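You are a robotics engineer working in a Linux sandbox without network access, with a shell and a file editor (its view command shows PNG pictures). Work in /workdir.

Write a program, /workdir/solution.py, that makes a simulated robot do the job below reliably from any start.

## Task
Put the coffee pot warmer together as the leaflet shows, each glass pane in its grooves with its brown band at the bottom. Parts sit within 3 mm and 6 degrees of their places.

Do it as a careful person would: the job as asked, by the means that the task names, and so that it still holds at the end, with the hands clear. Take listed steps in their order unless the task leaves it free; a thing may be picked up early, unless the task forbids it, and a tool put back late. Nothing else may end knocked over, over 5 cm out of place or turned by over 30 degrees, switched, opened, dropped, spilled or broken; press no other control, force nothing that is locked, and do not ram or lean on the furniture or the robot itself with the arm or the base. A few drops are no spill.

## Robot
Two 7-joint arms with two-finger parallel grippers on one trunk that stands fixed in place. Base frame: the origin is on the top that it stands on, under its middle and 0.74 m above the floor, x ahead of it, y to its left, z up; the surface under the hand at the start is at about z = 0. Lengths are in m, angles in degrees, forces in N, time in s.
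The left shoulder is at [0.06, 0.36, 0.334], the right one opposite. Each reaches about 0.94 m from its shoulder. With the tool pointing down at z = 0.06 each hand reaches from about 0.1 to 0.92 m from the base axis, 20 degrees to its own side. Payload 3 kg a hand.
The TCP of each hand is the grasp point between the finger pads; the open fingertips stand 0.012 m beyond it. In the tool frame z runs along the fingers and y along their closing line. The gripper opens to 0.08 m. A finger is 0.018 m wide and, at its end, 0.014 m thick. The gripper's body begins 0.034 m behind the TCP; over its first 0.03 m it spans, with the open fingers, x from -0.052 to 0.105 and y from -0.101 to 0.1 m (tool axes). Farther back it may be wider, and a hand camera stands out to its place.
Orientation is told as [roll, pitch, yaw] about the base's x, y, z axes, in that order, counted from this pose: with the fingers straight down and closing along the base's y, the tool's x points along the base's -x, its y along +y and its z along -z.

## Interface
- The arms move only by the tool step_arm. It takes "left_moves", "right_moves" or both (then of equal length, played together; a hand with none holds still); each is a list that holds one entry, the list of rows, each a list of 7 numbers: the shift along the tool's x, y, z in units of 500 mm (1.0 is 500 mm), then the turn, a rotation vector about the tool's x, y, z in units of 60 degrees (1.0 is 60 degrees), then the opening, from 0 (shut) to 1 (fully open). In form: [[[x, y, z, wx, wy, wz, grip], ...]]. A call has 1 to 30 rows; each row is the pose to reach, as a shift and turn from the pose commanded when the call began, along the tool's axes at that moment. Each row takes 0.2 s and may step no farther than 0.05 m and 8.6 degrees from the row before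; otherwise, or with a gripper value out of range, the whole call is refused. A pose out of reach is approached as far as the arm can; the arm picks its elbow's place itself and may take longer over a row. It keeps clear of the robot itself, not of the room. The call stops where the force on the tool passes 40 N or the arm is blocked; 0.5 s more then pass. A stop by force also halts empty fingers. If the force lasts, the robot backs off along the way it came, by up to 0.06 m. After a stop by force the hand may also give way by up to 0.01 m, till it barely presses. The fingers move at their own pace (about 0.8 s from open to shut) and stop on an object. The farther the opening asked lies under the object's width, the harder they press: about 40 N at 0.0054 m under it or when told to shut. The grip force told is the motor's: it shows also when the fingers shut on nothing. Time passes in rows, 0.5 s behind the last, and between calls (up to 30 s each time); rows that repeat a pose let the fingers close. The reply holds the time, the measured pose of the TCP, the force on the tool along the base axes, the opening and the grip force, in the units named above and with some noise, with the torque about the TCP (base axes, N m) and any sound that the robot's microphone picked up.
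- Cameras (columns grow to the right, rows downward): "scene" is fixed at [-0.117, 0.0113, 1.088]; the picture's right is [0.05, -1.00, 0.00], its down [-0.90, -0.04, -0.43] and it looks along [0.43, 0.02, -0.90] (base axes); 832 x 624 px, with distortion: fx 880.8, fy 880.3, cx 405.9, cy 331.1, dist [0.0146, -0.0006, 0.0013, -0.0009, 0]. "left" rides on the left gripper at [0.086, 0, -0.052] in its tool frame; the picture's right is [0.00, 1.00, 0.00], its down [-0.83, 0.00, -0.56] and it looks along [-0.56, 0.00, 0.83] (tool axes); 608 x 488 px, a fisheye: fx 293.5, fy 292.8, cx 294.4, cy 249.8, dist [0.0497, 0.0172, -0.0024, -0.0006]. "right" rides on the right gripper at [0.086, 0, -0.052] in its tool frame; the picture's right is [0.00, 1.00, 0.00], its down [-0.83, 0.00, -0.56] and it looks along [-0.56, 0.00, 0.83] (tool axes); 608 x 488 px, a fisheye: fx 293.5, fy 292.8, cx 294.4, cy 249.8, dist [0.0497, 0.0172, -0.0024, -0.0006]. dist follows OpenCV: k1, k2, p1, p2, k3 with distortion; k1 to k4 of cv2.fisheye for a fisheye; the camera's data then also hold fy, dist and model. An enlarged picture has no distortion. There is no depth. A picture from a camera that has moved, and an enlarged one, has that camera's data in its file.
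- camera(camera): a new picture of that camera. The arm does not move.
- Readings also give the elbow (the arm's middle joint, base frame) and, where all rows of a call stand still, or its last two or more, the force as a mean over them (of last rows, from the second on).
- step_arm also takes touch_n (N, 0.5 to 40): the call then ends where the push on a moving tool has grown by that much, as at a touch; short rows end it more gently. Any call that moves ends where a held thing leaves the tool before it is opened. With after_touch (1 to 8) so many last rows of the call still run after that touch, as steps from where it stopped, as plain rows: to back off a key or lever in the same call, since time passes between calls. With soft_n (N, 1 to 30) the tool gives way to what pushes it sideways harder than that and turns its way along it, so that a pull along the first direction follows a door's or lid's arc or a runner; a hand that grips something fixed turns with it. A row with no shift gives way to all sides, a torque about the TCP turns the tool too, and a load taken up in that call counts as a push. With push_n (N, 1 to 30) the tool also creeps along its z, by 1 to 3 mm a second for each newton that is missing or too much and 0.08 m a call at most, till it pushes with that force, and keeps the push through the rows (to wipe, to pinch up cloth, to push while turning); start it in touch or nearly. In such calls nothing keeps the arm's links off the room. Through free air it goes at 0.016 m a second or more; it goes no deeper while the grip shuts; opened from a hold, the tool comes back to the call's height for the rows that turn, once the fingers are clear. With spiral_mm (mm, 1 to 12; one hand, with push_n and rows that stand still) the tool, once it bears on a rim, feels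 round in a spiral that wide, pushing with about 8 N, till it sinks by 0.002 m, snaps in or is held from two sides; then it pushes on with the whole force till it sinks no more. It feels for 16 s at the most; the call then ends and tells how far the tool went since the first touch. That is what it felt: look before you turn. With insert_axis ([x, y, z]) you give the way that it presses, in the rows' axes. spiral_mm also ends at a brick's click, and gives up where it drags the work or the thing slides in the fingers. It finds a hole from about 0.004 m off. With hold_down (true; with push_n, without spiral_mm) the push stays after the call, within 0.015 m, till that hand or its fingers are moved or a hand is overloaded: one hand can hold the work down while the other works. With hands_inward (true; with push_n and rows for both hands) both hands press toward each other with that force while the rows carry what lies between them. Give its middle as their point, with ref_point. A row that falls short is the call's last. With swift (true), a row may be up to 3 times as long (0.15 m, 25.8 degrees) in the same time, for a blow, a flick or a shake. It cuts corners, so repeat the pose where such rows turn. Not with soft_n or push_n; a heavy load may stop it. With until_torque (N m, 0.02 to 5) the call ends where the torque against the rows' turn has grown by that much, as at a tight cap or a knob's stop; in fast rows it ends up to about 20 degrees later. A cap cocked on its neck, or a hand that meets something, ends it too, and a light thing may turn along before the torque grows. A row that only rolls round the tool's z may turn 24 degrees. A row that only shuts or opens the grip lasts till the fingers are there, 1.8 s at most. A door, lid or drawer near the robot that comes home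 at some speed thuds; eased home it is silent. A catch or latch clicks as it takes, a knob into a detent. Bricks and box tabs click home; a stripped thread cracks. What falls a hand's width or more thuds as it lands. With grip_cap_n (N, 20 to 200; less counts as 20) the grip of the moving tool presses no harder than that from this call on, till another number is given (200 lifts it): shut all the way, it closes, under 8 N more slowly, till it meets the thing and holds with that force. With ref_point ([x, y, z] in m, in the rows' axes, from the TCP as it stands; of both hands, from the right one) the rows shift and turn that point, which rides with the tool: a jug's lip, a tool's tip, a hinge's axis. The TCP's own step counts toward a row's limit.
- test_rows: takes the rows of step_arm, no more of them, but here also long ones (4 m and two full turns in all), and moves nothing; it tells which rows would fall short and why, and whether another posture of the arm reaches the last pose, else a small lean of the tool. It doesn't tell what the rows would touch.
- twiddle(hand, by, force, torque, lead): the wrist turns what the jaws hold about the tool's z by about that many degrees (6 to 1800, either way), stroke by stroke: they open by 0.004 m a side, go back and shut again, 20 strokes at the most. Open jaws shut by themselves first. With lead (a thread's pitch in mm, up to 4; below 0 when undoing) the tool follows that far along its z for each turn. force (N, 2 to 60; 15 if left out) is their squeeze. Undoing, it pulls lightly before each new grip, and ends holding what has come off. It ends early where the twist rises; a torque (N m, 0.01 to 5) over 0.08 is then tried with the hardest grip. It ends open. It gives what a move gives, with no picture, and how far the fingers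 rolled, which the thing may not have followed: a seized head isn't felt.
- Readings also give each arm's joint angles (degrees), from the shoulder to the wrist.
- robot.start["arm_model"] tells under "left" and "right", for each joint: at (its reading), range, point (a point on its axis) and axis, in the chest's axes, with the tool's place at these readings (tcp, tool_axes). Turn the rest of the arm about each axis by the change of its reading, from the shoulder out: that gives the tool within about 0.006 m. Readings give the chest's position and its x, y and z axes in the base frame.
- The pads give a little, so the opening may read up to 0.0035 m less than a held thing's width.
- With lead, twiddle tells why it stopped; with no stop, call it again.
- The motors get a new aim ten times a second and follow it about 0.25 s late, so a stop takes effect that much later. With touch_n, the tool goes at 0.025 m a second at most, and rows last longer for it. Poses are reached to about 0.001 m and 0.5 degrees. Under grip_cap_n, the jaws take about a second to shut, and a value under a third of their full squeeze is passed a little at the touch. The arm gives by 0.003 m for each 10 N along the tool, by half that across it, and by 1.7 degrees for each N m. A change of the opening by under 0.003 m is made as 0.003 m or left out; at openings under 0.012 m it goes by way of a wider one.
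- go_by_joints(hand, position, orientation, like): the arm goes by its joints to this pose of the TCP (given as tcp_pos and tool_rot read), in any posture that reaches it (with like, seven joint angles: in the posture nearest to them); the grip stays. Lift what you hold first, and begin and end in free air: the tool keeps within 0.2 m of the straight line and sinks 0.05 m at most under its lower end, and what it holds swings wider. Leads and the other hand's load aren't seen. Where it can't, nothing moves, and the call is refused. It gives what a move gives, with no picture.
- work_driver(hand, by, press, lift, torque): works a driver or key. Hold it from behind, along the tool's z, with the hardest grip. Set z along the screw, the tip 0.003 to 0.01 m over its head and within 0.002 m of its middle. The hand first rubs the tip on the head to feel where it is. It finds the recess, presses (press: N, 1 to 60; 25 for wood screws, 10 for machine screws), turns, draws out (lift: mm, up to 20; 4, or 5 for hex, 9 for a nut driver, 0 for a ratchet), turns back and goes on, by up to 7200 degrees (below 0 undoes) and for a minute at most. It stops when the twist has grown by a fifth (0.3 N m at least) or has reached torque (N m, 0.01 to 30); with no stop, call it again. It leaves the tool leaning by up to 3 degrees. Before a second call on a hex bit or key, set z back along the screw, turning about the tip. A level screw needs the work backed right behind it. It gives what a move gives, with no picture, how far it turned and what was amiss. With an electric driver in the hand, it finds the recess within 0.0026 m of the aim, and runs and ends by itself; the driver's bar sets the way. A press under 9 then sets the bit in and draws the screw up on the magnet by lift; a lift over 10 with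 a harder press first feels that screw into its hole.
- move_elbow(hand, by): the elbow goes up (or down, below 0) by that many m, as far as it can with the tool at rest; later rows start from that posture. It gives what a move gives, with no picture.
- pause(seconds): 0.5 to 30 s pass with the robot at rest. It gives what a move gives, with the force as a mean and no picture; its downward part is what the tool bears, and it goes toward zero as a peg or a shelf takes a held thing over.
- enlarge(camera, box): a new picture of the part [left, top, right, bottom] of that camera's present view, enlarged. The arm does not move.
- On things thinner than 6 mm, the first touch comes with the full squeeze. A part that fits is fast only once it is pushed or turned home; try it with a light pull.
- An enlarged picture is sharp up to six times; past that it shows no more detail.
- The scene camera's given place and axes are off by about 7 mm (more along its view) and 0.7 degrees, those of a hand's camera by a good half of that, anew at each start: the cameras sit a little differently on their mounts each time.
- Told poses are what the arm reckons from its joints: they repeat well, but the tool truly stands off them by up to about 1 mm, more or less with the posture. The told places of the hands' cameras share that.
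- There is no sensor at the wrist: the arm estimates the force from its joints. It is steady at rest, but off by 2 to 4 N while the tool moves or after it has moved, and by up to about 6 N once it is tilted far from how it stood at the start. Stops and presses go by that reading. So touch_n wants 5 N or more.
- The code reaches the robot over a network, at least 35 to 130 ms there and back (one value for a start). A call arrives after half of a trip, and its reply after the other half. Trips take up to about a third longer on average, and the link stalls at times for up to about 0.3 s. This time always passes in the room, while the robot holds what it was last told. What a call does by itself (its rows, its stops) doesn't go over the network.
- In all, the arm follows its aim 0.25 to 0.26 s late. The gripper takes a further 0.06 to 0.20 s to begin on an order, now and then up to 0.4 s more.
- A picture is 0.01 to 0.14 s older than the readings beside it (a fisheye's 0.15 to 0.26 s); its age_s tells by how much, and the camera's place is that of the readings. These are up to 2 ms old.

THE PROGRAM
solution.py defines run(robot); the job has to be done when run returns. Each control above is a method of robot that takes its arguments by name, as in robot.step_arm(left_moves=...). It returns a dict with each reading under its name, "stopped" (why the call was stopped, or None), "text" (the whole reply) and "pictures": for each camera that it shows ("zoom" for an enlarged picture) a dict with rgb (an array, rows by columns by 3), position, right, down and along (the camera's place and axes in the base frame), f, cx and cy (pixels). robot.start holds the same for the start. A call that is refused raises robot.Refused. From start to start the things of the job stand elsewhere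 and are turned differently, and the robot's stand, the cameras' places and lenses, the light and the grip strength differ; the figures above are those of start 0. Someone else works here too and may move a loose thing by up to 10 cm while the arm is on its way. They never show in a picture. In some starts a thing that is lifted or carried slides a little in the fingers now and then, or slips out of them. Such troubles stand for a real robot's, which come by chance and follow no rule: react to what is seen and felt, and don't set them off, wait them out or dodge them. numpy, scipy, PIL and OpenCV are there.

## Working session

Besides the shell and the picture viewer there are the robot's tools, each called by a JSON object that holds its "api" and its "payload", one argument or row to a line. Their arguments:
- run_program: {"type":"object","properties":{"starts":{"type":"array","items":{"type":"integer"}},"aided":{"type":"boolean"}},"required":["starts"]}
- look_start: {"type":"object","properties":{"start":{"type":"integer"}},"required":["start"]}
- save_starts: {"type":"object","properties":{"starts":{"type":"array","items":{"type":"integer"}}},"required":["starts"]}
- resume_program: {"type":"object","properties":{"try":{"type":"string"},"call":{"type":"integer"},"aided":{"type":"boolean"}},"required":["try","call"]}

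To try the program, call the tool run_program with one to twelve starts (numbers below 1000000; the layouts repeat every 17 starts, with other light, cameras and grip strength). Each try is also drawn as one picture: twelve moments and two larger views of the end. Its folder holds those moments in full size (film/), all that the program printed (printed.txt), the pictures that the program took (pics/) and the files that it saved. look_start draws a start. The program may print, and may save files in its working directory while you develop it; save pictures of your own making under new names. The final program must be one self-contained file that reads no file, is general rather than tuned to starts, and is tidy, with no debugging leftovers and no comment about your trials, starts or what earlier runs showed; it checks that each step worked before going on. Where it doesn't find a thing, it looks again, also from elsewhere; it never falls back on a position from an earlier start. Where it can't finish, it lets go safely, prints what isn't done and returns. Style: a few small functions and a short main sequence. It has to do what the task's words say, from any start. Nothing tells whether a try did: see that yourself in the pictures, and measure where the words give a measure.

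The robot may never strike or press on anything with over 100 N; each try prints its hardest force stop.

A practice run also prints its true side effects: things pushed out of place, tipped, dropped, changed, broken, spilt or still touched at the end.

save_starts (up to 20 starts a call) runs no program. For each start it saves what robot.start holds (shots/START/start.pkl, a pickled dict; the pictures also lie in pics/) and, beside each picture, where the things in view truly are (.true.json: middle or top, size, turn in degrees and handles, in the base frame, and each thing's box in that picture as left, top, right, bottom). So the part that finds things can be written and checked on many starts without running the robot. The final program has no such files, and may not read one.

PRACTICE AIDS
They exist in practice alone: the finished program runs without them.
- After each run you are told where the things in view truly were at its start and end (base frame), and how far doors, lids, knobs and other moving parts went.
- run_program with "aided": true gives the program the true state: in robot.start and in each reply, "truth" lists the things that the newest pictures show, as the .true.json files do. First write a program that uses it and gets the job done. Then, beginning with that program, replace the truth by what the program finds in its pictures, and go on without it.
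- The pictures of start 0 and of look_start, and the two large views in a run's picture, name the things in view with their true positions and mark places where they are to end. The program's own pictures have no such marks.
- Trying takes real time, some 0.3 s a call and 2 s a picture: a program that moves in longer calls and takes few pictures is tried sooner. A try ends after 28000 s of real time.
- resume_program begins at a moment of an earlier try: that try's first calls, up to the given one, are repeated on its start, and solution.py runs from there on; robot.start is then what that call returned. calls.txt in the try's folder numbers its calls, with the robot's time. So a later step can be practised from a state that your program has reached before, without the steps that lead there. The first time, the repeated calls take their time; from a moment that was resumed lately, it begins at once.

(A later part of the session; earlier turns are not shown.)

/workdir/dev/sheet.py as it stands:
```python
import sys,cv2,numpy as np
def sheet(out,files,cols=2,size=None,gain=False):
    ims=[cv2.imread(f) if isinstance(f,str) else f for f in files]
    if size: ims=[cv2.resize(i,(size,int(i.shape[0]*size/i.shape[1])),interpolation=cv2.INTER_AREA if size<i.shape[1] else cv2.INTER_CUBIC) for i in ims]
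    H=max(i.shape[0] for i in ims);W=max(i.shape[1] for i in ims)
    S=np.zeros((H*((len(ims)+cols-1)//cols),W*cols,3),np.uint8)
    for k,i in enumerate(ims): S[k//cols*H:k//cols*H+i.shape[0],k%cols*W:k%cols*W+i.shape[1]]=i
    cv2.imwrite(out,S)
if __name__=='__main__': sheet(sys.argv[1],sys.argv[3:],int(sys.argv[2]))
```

{"api": "run_program", "payload": {
  "starts": [0],
  "aided": true
}}

```text
start 0: the program ran to its end; ended at 74 s after 62 calls; force stops 0; side effects: warm frame is still touched; picture: runs/006_start0/film.png
truly, at the start (base frame, m): brass candle cup middle [0.158, 0.165, 0.006], turned -113.0 degrees; white tealight middle [0.169, -0.002, 0.008], turned 174.0 degrees; short glass chimney middle [0.263, 0.312, 0.023], turned -156.0 degrees; short green glass pane middle [0.28, 0.124, 0.04], turned -83.0 degrees; short green glass pane middle [0.319, 0.129, 0.04], turned -83.0 degrees; long orange glass pane middle [0.359, 0.133, 0.04], turned -83.0 degrees; long orange glass pane middle [0.399, 0.138, 0.04], turned -83.0 degrees; bronze crown frame middle [0.422, -0.301, 0.008], turned -48.0 degrees; long brass grate bar middle [0.238, -0.292, 0.009], turned -35.0 degrees; short brass grate bar middle [0.132, -0.056, 0.009], turned -174.0 degrees; leaflet middle [0.64, -0.076, 0.133], turned -90.0 degrees; bronze warmer base middle [0.315, -0.03, 0.047], turned -90.0 degrees; beech pane stand middle [0.339, 0.131, 0.01], turned -83.0 degrees; beech bar stand middle [0.275, -0.22, 0.007], turned -90.0 degrees
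truly, at the end (base frame, m): brass candle cup middle [0.158, 0.165, 0.006], turned -113.0 degrees; white tealight middle [0.169, -0.002, 0.008], turned 174.0 degrees; short glass chimney middle [0.263, 0.312, 0.023], turned -156.0 degrees; short green glass pane middle [0.28, 0.124, 0.04], turned -83.0 degrees; short green glass pane middle [0.319, 0.129, 0.04], turned -83.0 degrees; long orange glass pane middle [0.359, 0.133, 0.04], turned -83.0 degrees; long orange glass pane middle [0.399, 0.138, 0.04], turned -83.0 degrees; bronze crown frame middle [0.422, -0.301, 0.095], turned -48.0 degrees; long brass grate bar middle [0.238, -0.292, 0.009], turned -35.0 degrees; short brass grate bar middle [0.132, -0.056, 0.009], turned -174.0 degrees; beech bar stand middle [0.275, -0.22, 0.007], turned -90.0 degrees; leaflet middle [0.64, -0.076, 0.133], turned -90.0 degrees; bronze warmer base middle [0.321, -0.029, 0.047], turned -89.0 degrees; beech pane stand middle [0.339, 0.131, 0.01], turned -83.0 degrees
9.1
z1.5 [ 0.  -0.5 -0.3] [ 0.1  0.1 -0.1] [-2.6, 1.8, 0.5] 19.9
z1.5 [-0.2  0.  -0.3] [ 0.1  0.1 -0.2] [-0.7, 1.6, 0.5] 20.6
z1.5 [ 0.1  0.2 -0.3] [ 0.1  0.1 -0.2] [-1.5, 0.7, 1.6] 21.4
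w0.05 [ 0.1  0.2 -0.1] [ 0.1  0.1 -0.2] [-1.7, 0.7, 1.5] 22.2
w0.05 [ 0.1  0.2 -0.1] [ 0.1  0.1 -0.2] [-1.8, 0.7, 1.4] 23.0
w0.1 [ 0.1  0.2 -0.1] [ 0.1  0.1 -0.3] [-1.8, 0.8, 1.6] 23.8
w0.1 [ 0.1  0.2 -0.1] [ 0.1  0.1 -0.2] [-1.6, 0.6, 1.5] 24.6
w0.2 [ 0.1  0.2 -0.1] [0.1 0.1 0.2] [-1.4, -0.4, 1.2] 25.4
w0.2 [ 0.1  0.3 -0.3] [ 0.1  0.1 -0.2] [-1.2, 0.5, 2.0] 26.2
w0.4 [ 0.1  0.3 -0.3] [0.1 0.1 0. ] [-0.5, 0.7, 1.8] 27.0
w0.4 [ 0.2  0.2 -0.3] [ 0.1  0.1 -0.2] [-0.9, 0.9, 2.1] 27.7
touch [0.1 0.2 0.2] [ 0.1  0.1 -0.1] [-1.6, -1.2, 1.8] 29.1
touch [0.4 0.6 0.2] [ 0.1  0.1 -0.1] [-2.2, -1.4, 1.6] 30.5
touch [ 0.3 -0.4 -0.1] [ 0.1  0.1 -0.1] [-0.7, -0.3, 1.9] 31.9
push [ 0.5 -0.3 -2.4] [ 0.1  0.1 -0.1] [-0.5, -0.6, 1.0] 33.1
t_elbow: [0.1182, -0.2849, 0.646]
right joints allow a turn about the tool's z of: [150.0, -170.0]
chest position: [-0.0001, 0.0, 0.334]
chest axes: [[1.0, 0.0, 0.0], [0.0, 1.0, 0.0], [0.0, 0.0, 1.0]] None
shut [ 0.5 -0.3 -2.4] [ 0.1  0.1 -0.1] [-0.6, -0.8, 0.5] 35.5
recess stopped in row 9 (right hand): the force on the tool changed by as much as was asked; the commanded pose now lies on the row's line, as far along as the tool got [0.315, -0.0303, 0.0224] [-0.6, -1.1, 1.0]
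[0.315, -0.0303, 0.0224] [-0.7, -1.8, 1.2]
plate stopped in row 2 (right hand): the force on the tool changed by as much as was asked; the commanded pose now lies on the row's line, as far along as the tool got [0.3152, 0.009, 0.0397] [-1.8, -3.2, -0.6]
[0.3152, 0.0091, 0.0397] [-2.1, -4.9, -0.4]
None [0.2353, -0.0298, 0.0172]
side 6 stopped in row 8 (right hand): the force on the tool changed by as much as was asked; the commanded pose now lies on the row's line, as far along as the tool got [0.2443, -0.0298, 0.017] [-0.5, 0.1, -0.3]
side 12 stopped in row 9 (right hand): the force on the tool changed by as much as was asked; the commanded pose now lies on the row's line, as far along as the tool got [0.2458, -0.0304, 0.017] [-1.1, -0.9, -2.1]
side 20 None [0.2496, -0.0303, 0.0172] [-9.2, -1.5, 1.7]
[-1.3, -1.3, 0.5] [0.06, -0.38, -0.02]
0.0189 40.2 [-1.1, -2.2, -1.0]
0.0189 40.4 [0.1, -2.6, -2.5] [0.29, -0.12, -0.17] [0.0, -0.3, -48.1]
[{'name': 'bronze crown frame', 'centre': [0.422, -0.301, 0.095], 'size': [0.15, 0.11, 0.016], 'yaw': -48.0, 'tilt': 0, 'foot_top_z': [0.086, 0.103]}]
```

```bash
cd /workdir; head -22 $(ls -d runs/* | tail -1)/printed.txt
```

```text
go [-0.5  0.4 -0.2] [0.1 0.1 0. ] [-1.2, -1.3, -0.9] 4.9
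z0 [-0.2  0.3 -0.2] [ 0.1  0.1 -0.2] [-0.9, -1.4, -0.8] 5.7
z0 [-0.2  0.3 -0.2] [ 0.1  0.1 -0.1] [-1.2, -1.1, -0.9] 6.5
z0 [-0.2  0.3 -0.2] [ 0.1  0.1 -0.2] [-1.0, -1.2, -0.9] 7.3
z0.1 [-0.2  0.3 -0.1] [ 0.1  0.1 -0.2] [-1.1, -1.1, -0.8] 8.1
z0.1 [-0.2  0.3 -0. ] [ 0.1  0.1 -0.2] [-1.1, -1.2, -1.0] 8.8
z0.1 [-0.2  0.3  0.1] [ 0.1  0.1 -0.2] [-1.2, -1.2, -0.6] 9.6
z0.2 [-0.2  0.3  0.3] [ 0.1  0.1 -0.2] [-1.3, -1.1, -0.7] 10.4
z0.2 [-0.2  0.3  0.5] [ 0.1  0.1 -0.2] [-1.1, -1.3, -0.8] 11.2
z0.2 [ 0.1  0.4 -0.5] [ 0.1  0.1 -0.1] [-0.3, -0.8, -0.5] 12.0
z0.3 [ 0.1  0.4 -0.1] [ 0.1  0.1 -0.2] [-0.5, -0.8, -0.5] 12.8
z0.3 [0.1 0.4 0.2] [ 0.1  0.1 -0.2] [-0.3, -0.7, -0.5] 13.6
z0.3 [0.1 0.4 0.5] [ 0.1  0.1 -0.1] [-0.4, -0.6, -0.4] 14.3
z0.45 [-0.1  0.5 -0.2] [ 0.1  0.1 -0.1] [-1.1, 0.6, -0.4] 15.1
z0.45 [-0.1  0.5  0.4] [ 0.1  0.1 -0.1] [-1.0, 0.5, -0.4] 15.9
z0.45 [ 0.1  0.4 -0.2] [ 0.1  0.1 -0.1] [-1.0, 1.5, -0.5] 16.7
z0.7 [ 0.   0.3 -0.6] [ 0.1  0.1 -0.1] [-1.5, 1.3, -1.5] 17.5
z0.7 [0.  0.3 0.1] [ 0.1  0.1 -0.1] [-1.4, 1.4, -1.7] 18.3
z0.7 [-0.1  0.3 -0.3] [ 0.1  0.1 -0.1] [-1.8, 0.9, -1.1] 19.1
z1.5 [ 0.  -0.5 -0.3] [ 0.1  0.1 -0.1] [-2.6, 1.8, 0.5] 19.9
z1.5 [-0.2  0.  -0.3] [ 0.1  0.1 -0.2] [-0.7, 1.6, 0.5] 20.6
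z1.5 [ 0.1  0.2 -0.3] [ 0.1  0.1 -0.2] [-1.5, 0.7, 1.6] 21.4
```

```bash
cd /workdir
python3 -c "
import sys,glob;sys.path.append('dev')
from sheet import *
d=lambda s:glob.glob(f'runs/00[45]_start{s}')[0]
sheet('tmp/a.png',[f'{d(s)}/survey{k}.png' for s in (18,26,30) for k in (3,2,1,0)],4,490)
sheet('tmp/b.png',[f'{d(s)}/survey{k}.png' for s in (19,20,21,22,23,24,25,27,28,29,31,32) for k in (1,0)],6,320)
"
```

```text
(no output)
```

View /workdir/tmp/a.png

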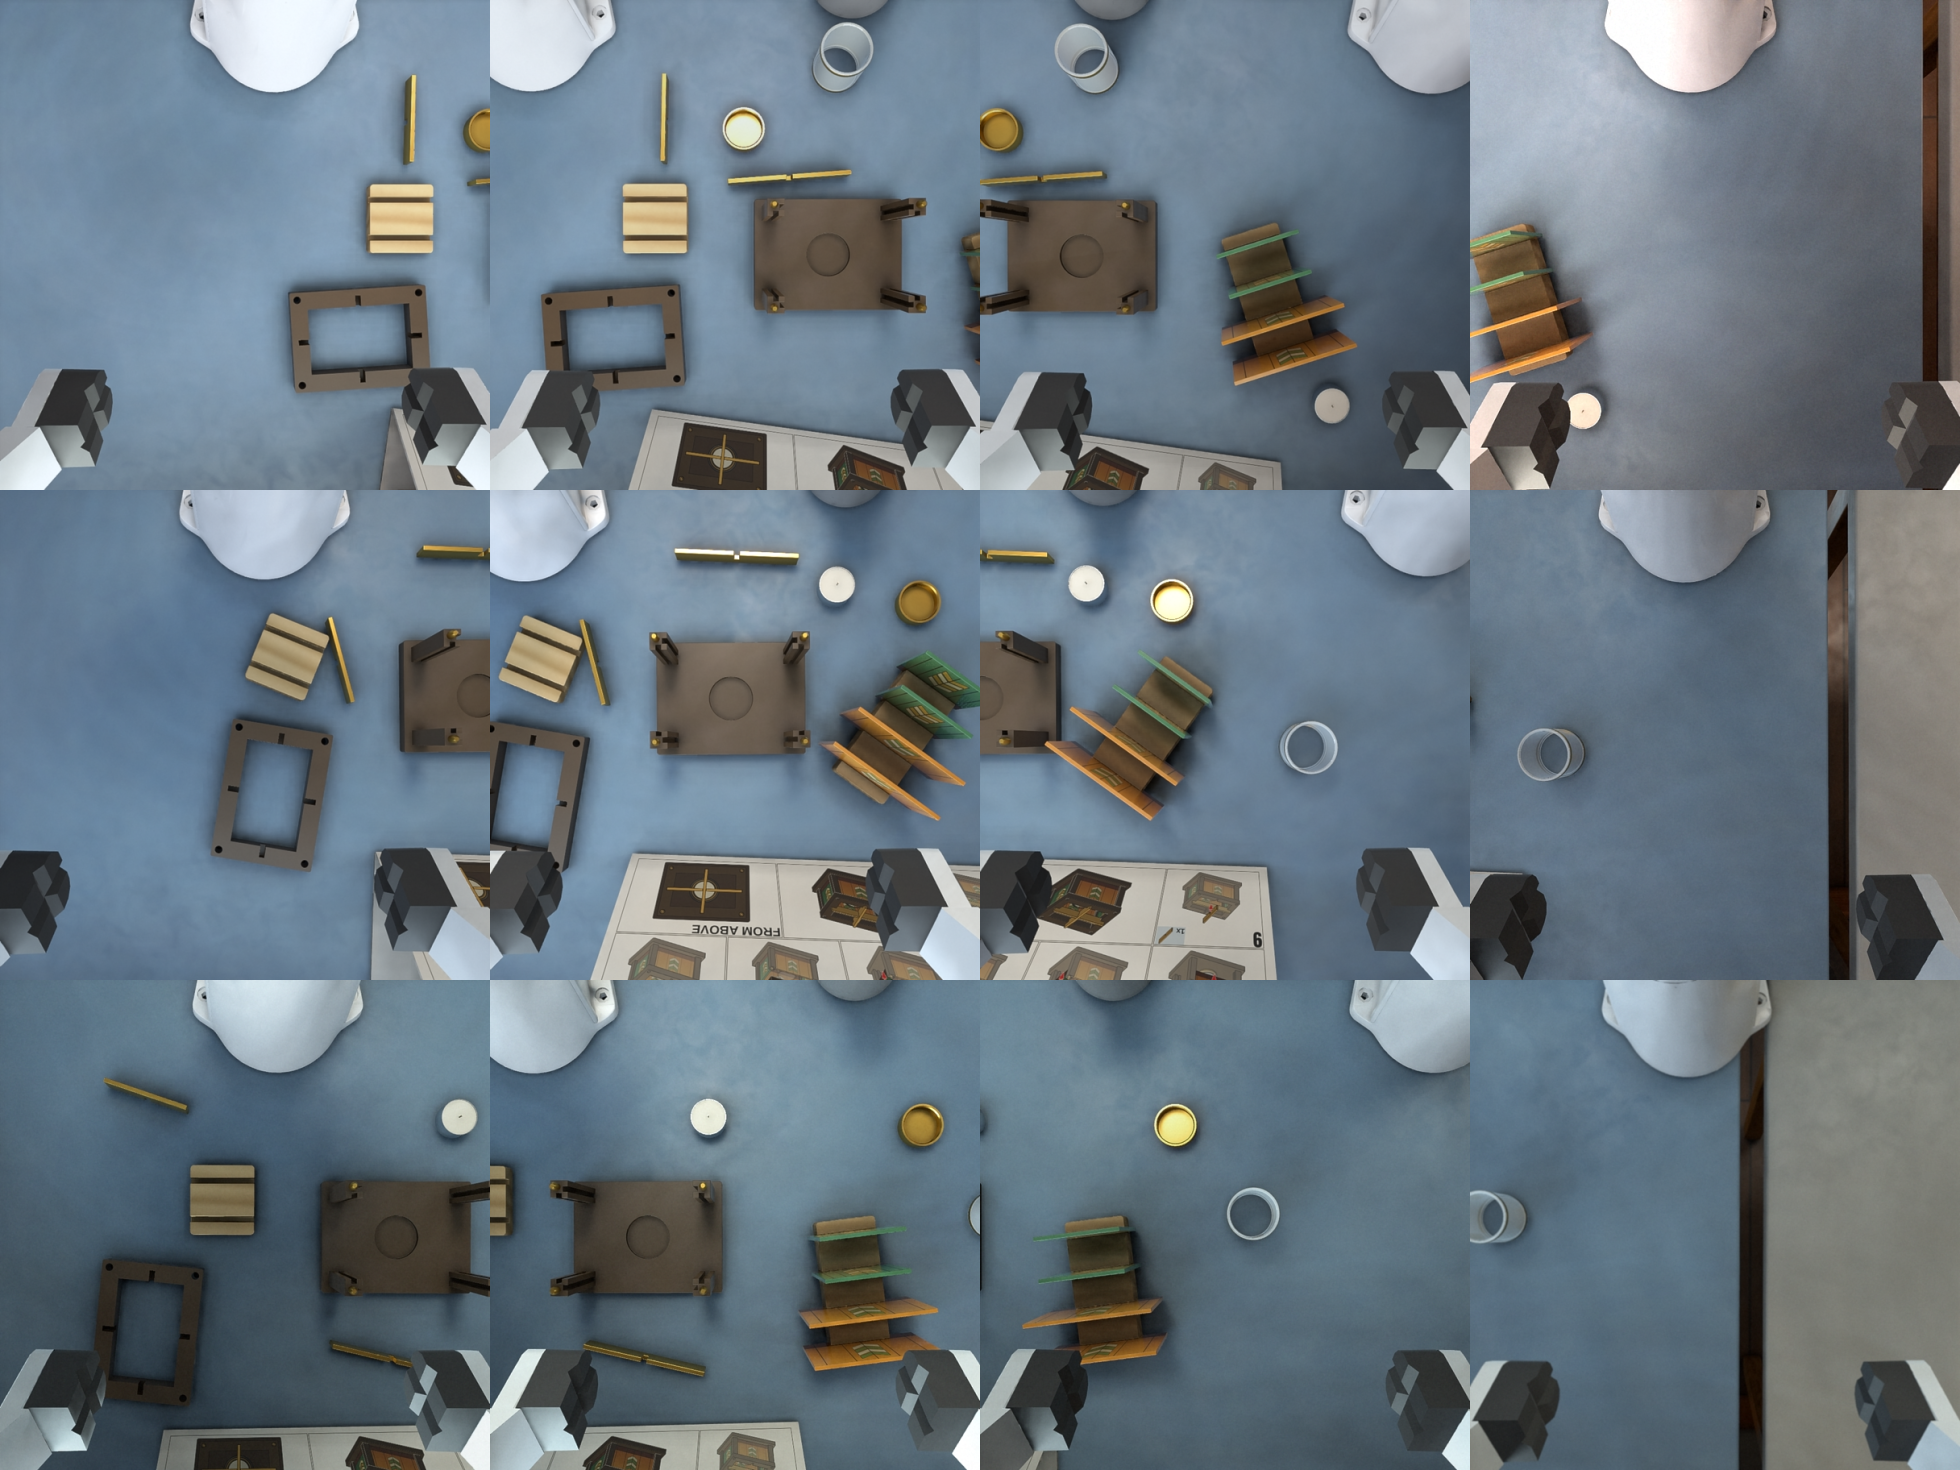

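View /workdir/tmp/b.png

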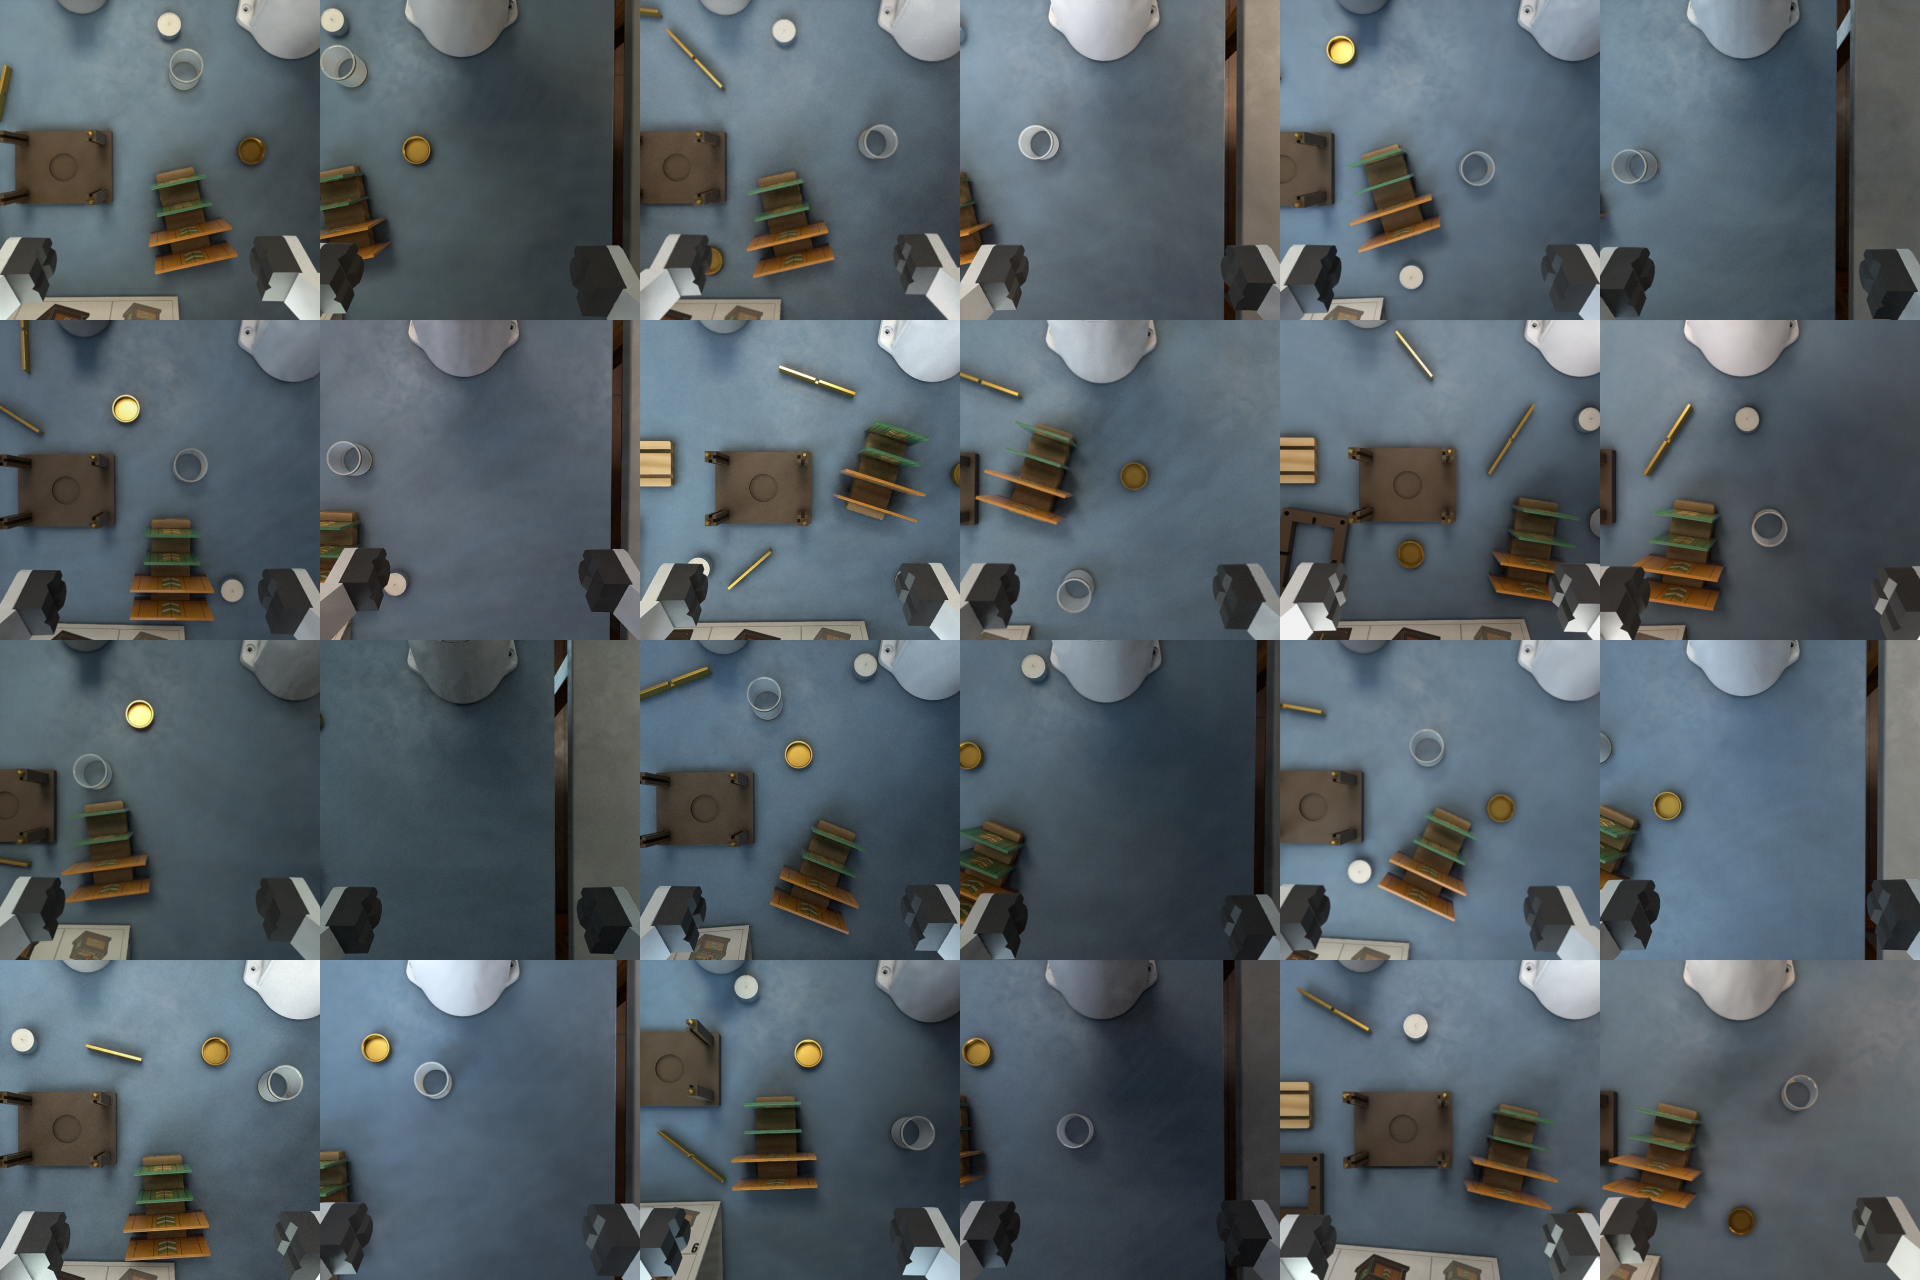

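```bash
cd /workdir; python3 -c "
import sys,glob;sys.path.append('dev')
from sheet import *
d=lambda s:glob.glob(f'runs/00[45]_start{s}')[0]
sheet('tmp/a.png',[cv2.imread(f'{d(s)}/fing_{h}100.png')[150:450] for s in (17,22,25) for h in('left','right')]+[cv2.imread(f'{d(s)}/fing_{h}0.png')[100:400] for s in (17,22,25) for h in('left',)],3)
sheet('tmp/b.png',[f'{d(s)}/cal_{h}{k}.png' for s in (25,30) for h in('left','right') for k in range(3)],6,300)
"
```

```text
(no output)
```

View /workdir/tmp/a.png

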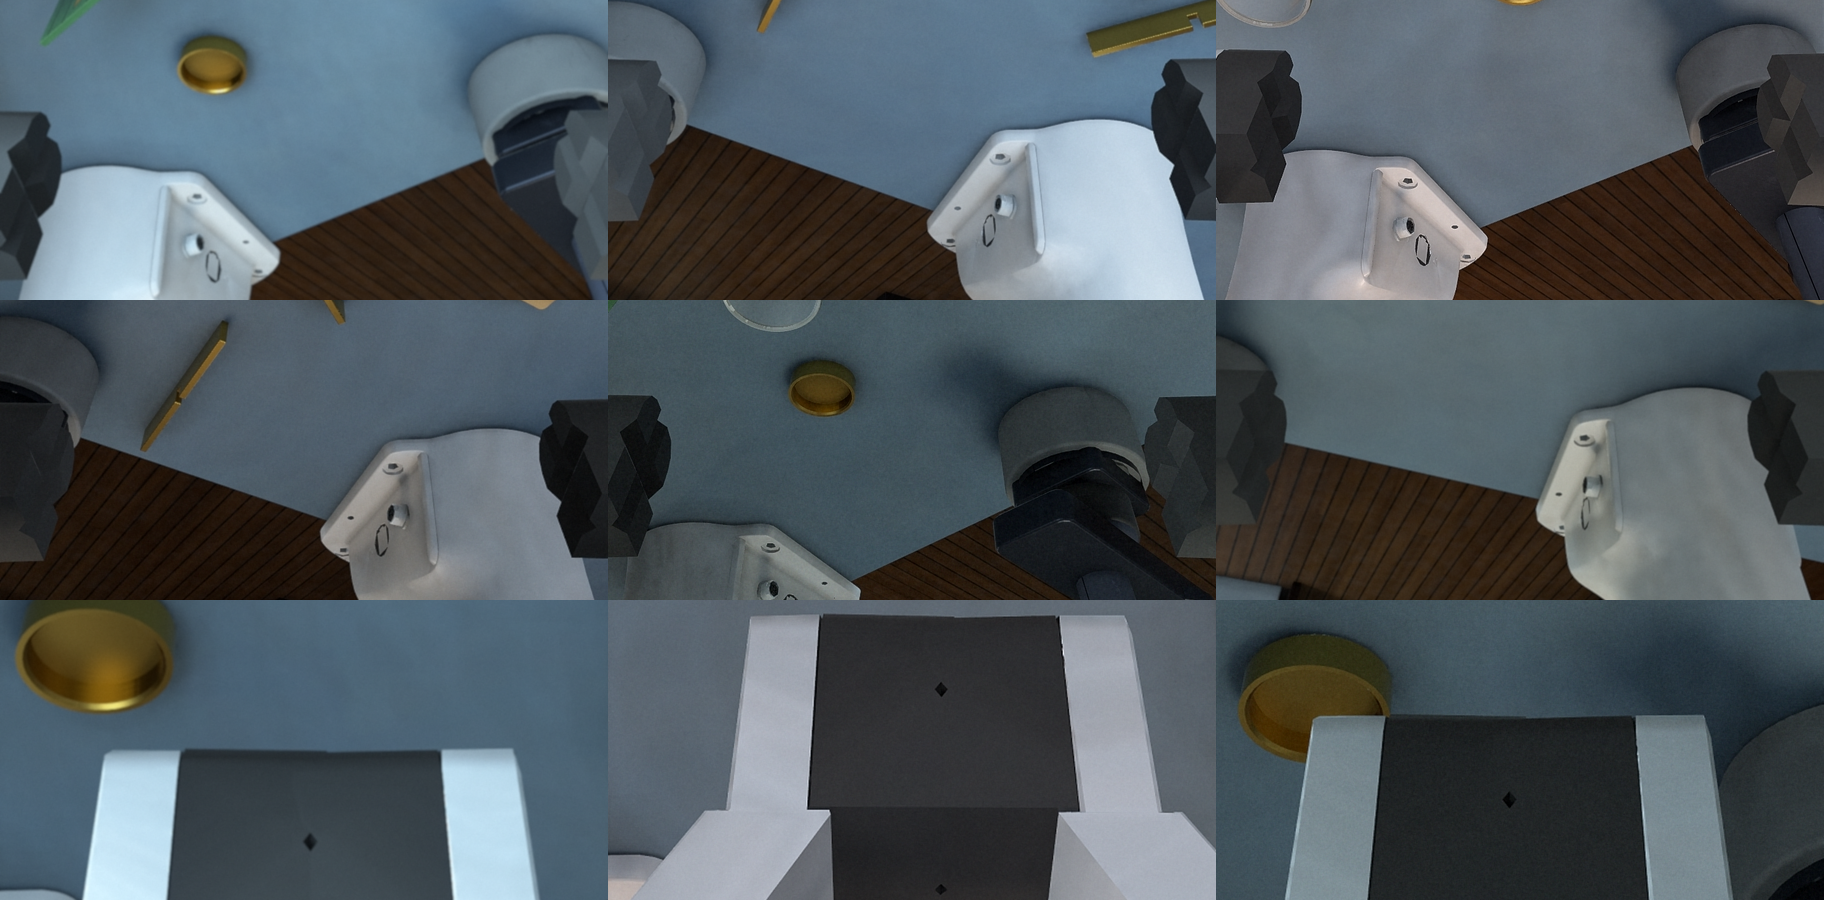

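View /workdir/tmp/b.png

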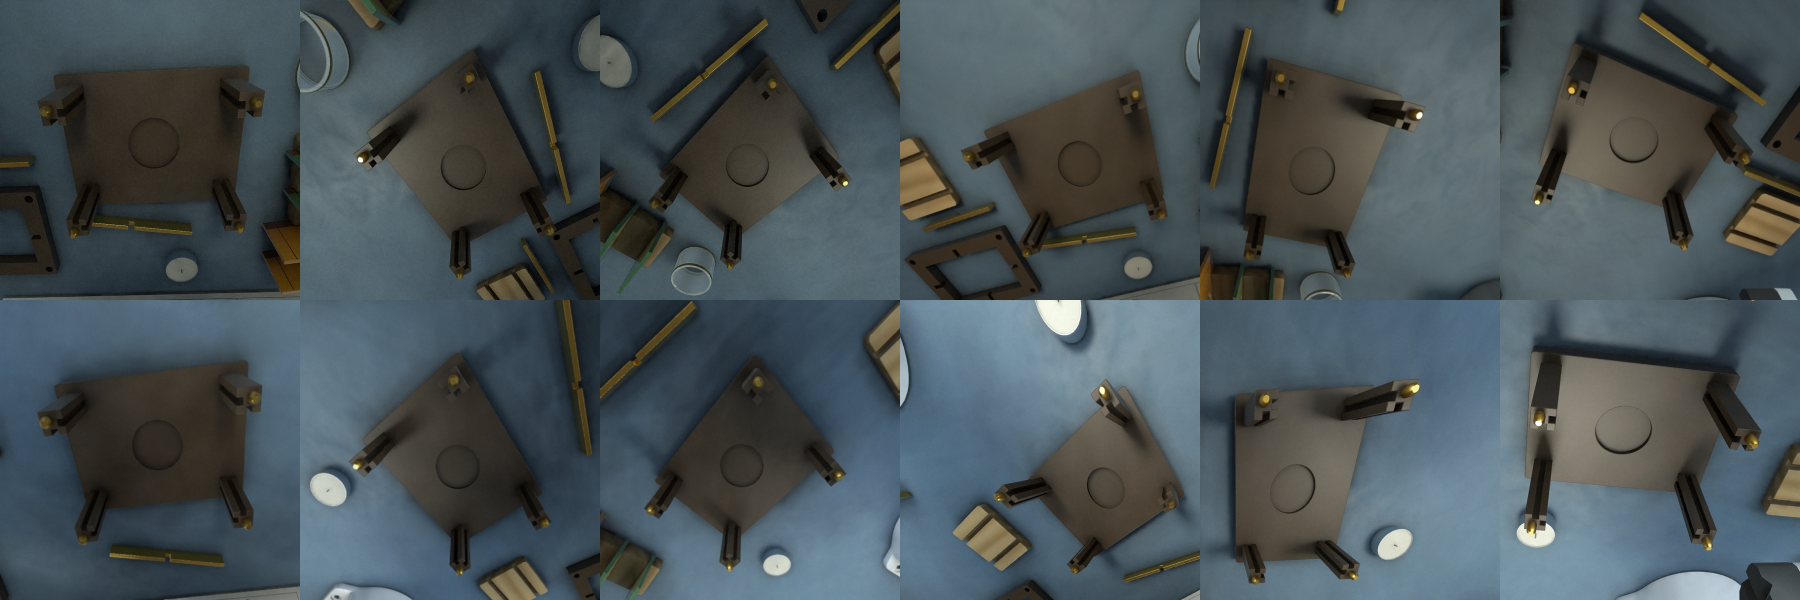

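```bash
cd /workdir && ls -la . dev runs && cat dev/xlib.py
```

```text
.:
total 44
drwxr-xr-x  8 agent agent 4096 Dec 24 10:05 .
drwxr-xr-x 22 root  root  4096 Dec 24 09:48 ..
drwxr-xr-x  2 agent agent 4096 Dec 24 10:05 dev
drwxr-xr-x  2 agent agent 4096 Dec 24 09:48 pics
drwxr-xr-x 22 agent agent 4096 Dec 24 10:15 runs
drwxr-xr-x 19 agent agent 4096 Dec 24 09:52 shots
-rw-r--r--  1 agent agent 6637 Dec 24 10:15 solution.py
drwxr-xr-x  3 agent agent 4096 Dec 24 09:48 start0
drwxr-xr-x  2 agent agent 4096 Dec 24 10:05 tmp

dev:
total 32
drwxr-xr-x 2 agent agent 4096 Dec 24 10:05 .
drwxr-xr-x 8 agent agent 4096 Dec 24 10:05 ..
-rw-r--r-- 1 agent agent 5419 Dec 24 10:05 geo.py
-rw-r--r-- 1 agent agent  689 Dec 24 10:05 m1.py
-rw-r--r-- 1 agent agent 3330 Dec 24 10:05 m2.py
-rw-r--r-- 1 agent agent  621 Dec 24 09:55 sheet.py
-rw-r--r-- 1 agent agent 3970 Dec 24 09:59 xlib.py

runs:
total 88
drwxr-xr-x 22 agent agent 4096 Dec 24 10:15 .
drwxr-xr-x  8 agent agent 4096 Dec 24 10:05 ..
drwxr-xr-x  4 agent agent 4096 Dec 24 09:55 002_start0
drwxr-xr-x  4 agent agent 4096 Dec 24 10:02 003_start0
drwxr-xr-x  4 agent agent 4096 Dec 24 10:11 004_start17
drwxr-xr-x  4 agent agent 4096 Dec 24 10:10 004_start18
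drwxr-xr-x  4 agent agent 4096 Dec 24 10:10 004_start19
drwxr-xr-x  4 agent agent 4096 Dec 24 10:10 004_start20
drwxr-xr-x  4 agent agent 4096 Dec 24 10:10 004_start21
drwxr-xr-x  4 agent agent 4096 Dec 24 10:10 004_start22
drwxr-xr-x  4 agent agent 4096 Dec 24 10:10 004_start23
drwxr-xr-x  4 agent agent 4096 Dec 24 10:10 004_start24
drwxr-xr-x  4 agent agent 4096 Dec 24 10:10 004_start25
drwxr-xr-x  4 agent agent 4096 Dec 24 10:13 005_start26
drwxr-xr-x  4 agent agent 4096 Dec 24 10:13 005_start27
drwxr-xr-x  4 agent agent 4096 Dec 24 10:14 005_start28
drwxr-xr-x  4 agent agent 4096 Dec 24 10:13 005_start29
drwxr-xr-x  4 agent agent 4096 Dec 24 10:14 005_start30
drwxr-xr-x  4 agent agent 4096 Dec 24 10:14 005_start31
drwxr-xr-x  4 agent agent 4096 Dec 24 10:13 005_start32
drwxr-xr-x  4 agent agent 4096 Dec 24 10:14 005_start33
drwxr-xr-x  4 agent agent 4096 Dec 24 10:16 006_start0
import numpy as np, cv2, pickle, time
from scipy.spatial.transform import Rotation as Rot
R0=np.diag([-1.,1,-1])
def rot(r=0,p=0,y=0): return Rot.from_euler('xyz',[r,p,y],degrees=True).as_matrix()@R0
class X:
    def __init__(s,robot):
        s.r=robot; s.last=dict(robot.start); s.grip={'left':1.,'right':1.}; s.n=0
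    def upd(s,o):
        s.last.update(o); return o
    def pose(s,h): return np.array(s.last[h+'_tcp_pos']),rot(*s.last[h+'_tool_rot'])
    def move(s,h,p,R=None,grip=None,step=.04,astep=7,**kw):
        p0,Ra=s.pose(h); R=Ra if R is None else R
        if grip is not None: s.grip[h]=grip
        d=Ra.T@(np.array(p)-p0); w=Rot.from_matrix(Ra.T@R).as_rotvec(degrees=True)
        n=int(max(1,np.ceil(np.linalg.norm(d)/step),np.ceil(np.linalg.norm(w)/astep)))
        m=min(n,30)
        rows=[[*(d*k/n/.5),*(w*k/n/60),s.grip[h]] for k in range(1,m+1)]
        o=s.upd(s.r.step_arm(**{h+'_moves':[[[float(v) for v in r] for r in rows]]},**kw))
        if n>30 and not o['stopped']: return s.move(h,p,R,None,step,astep,**kw)
        return o
    def keep(s,name,pic,extra=None):
        cv2.imwrite(name+'.png',pic['rgb'][...,::-1])
        pickle.dump({'pic':pic,'last':{k:v for k,v in s.last.items() if k not in('pictures',)}},open(name+'.pkl','wb'))
    def cam(s,h,name):
        o=s.upd(s.r.camera(camera=h)); s.keep(name,o['pictures'][h]); return o['pictures'][h]
    def zoom(s,h,box,name):
        o=s.upd(s.r.enlarge(camera=h,box=[int(v) for v in box])); s.keep(name,o['pictures']['zoom']); return o['pictures']['zoom']
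def project(pic,P):
    P=np.atleast_2d(P)-pic['position']; x,y,z=P@pic['right'],P@pic['down'],P@pic['along']
    if pic.get('model')=='fisheye':
        r=np.hypot(x,y)+1e-12; t=np.arctan2(r,z); k=pic['dist']; td=t*(1+k[0]*t**2+k[1]*t**4+k[2]*t**6+k[3]*t**8); x,y=x*td/r,y*td/r
    else: x,y=x/z,y/z
    return np.c_[pic['cx']+pic['f']*x,pic['cy']+pic.get('fy',pic['f'])*y]
CAM=np.array([.086,0,-.052]); LOOK=np.array([-.5625,0,.8268])
def viewpose(target,dist,pitch,yaw):
    R=rot(0,pitch,yaw); return np.array(target)-R@LOOK*dist-R@CAM,R
def fk(model,q):
    q=np.atleast_2d(q); n=len(q); R=np.tile(np.eye(3),(n,1,1)); t=np.zeros((n,3)); pts=[];axs=[]
    for j in range(7):
        a=np.array(model['axis'][j]);p=np.array(model['point'][j])+[0,0,.334]
        pts.append(R@p+t);axs.append(R@a)
        Q=Rot.from_rotvec(np.outer(q[:,j]-model['at'][j],a),degrees=True).as_matrix()
        t=t+np.einsum('nij,nj->ni',R,p-Q@p);R=R@Q
    return R@(np.array(model['tcp'])+[0,0,.334])+t,R@np.array(model['tool_axes']).T,np.stack(pts,1),np.stack(axs,1)
def ik(model,p,R):
    p=np.atleast_2d(p);R=R.reshape(-1,3,3);n=len(p)
    sh=np.array(model['point'][0]);az=np.degrees(np.arctan2(p[:,1]-sh[1],p[:,0]-sh[0]))
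    q=np.tile([0,10,0,125,0,45,0.],(n,1));q[:,0]=az*model['axis'][0][2]
    lo,hi=np.array(model['range']).T;free=[0,1,3,4,5,6]
    for it in range(25):
        P,Q,pts,axs=fk(model,q)
        e=np.c_[p-P,.3*Rot.from_matrix(R@Q.transpose(0,2,1)).as_rotvec()]
        J=np.concatenate([np.cross(axs,P[:,None]-pts),.3*axs],2)[:,free]
        d=np.linalg.solve(J@J.transpose(0,2,1)+1e-4*np.eye(6),J@e[...,None])[...,0]
        q[:,free]+=np.clip(np.degrees(d),-30,30)
    q[:,6]=(q[:,6]+225)%360-225
    return q,np.where(np.linalg.norm(e,axis=1)<1e-3,np.minimum(q-lo,hi-q).min(1),-99)
def rpy(R): return Rot.from_matrix(R@R0).as_euler('xyz',degrees=True)
def go(x,h,p,R):
    q,m=ik(x.r.start['arm_model'][h],np.array(p),R)
    if m[0]<1: print('unreachable',h,np.round(p,3),rpy(R).round(),q.round(),m); return None
    try: o=x.upd(x.r.go_by_joints(hand=h,position=[float(v) for v in p],orientation=rpy(R).tolist(),like=q[0].tolist()))
    except x.r.Refused as e: print('refused',h,p,rpy(R).round(),e); return None
    return o
def box_for(pic,c,half):
    d=np.array(c)-pic['position']; dist=np.linalg.norm(d); u,v=project(pic,c)[0]; r=half/dist*293
    return [max(u-r,0),max(v-r,0),min(u+r,608),min(v+r,488)]
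```

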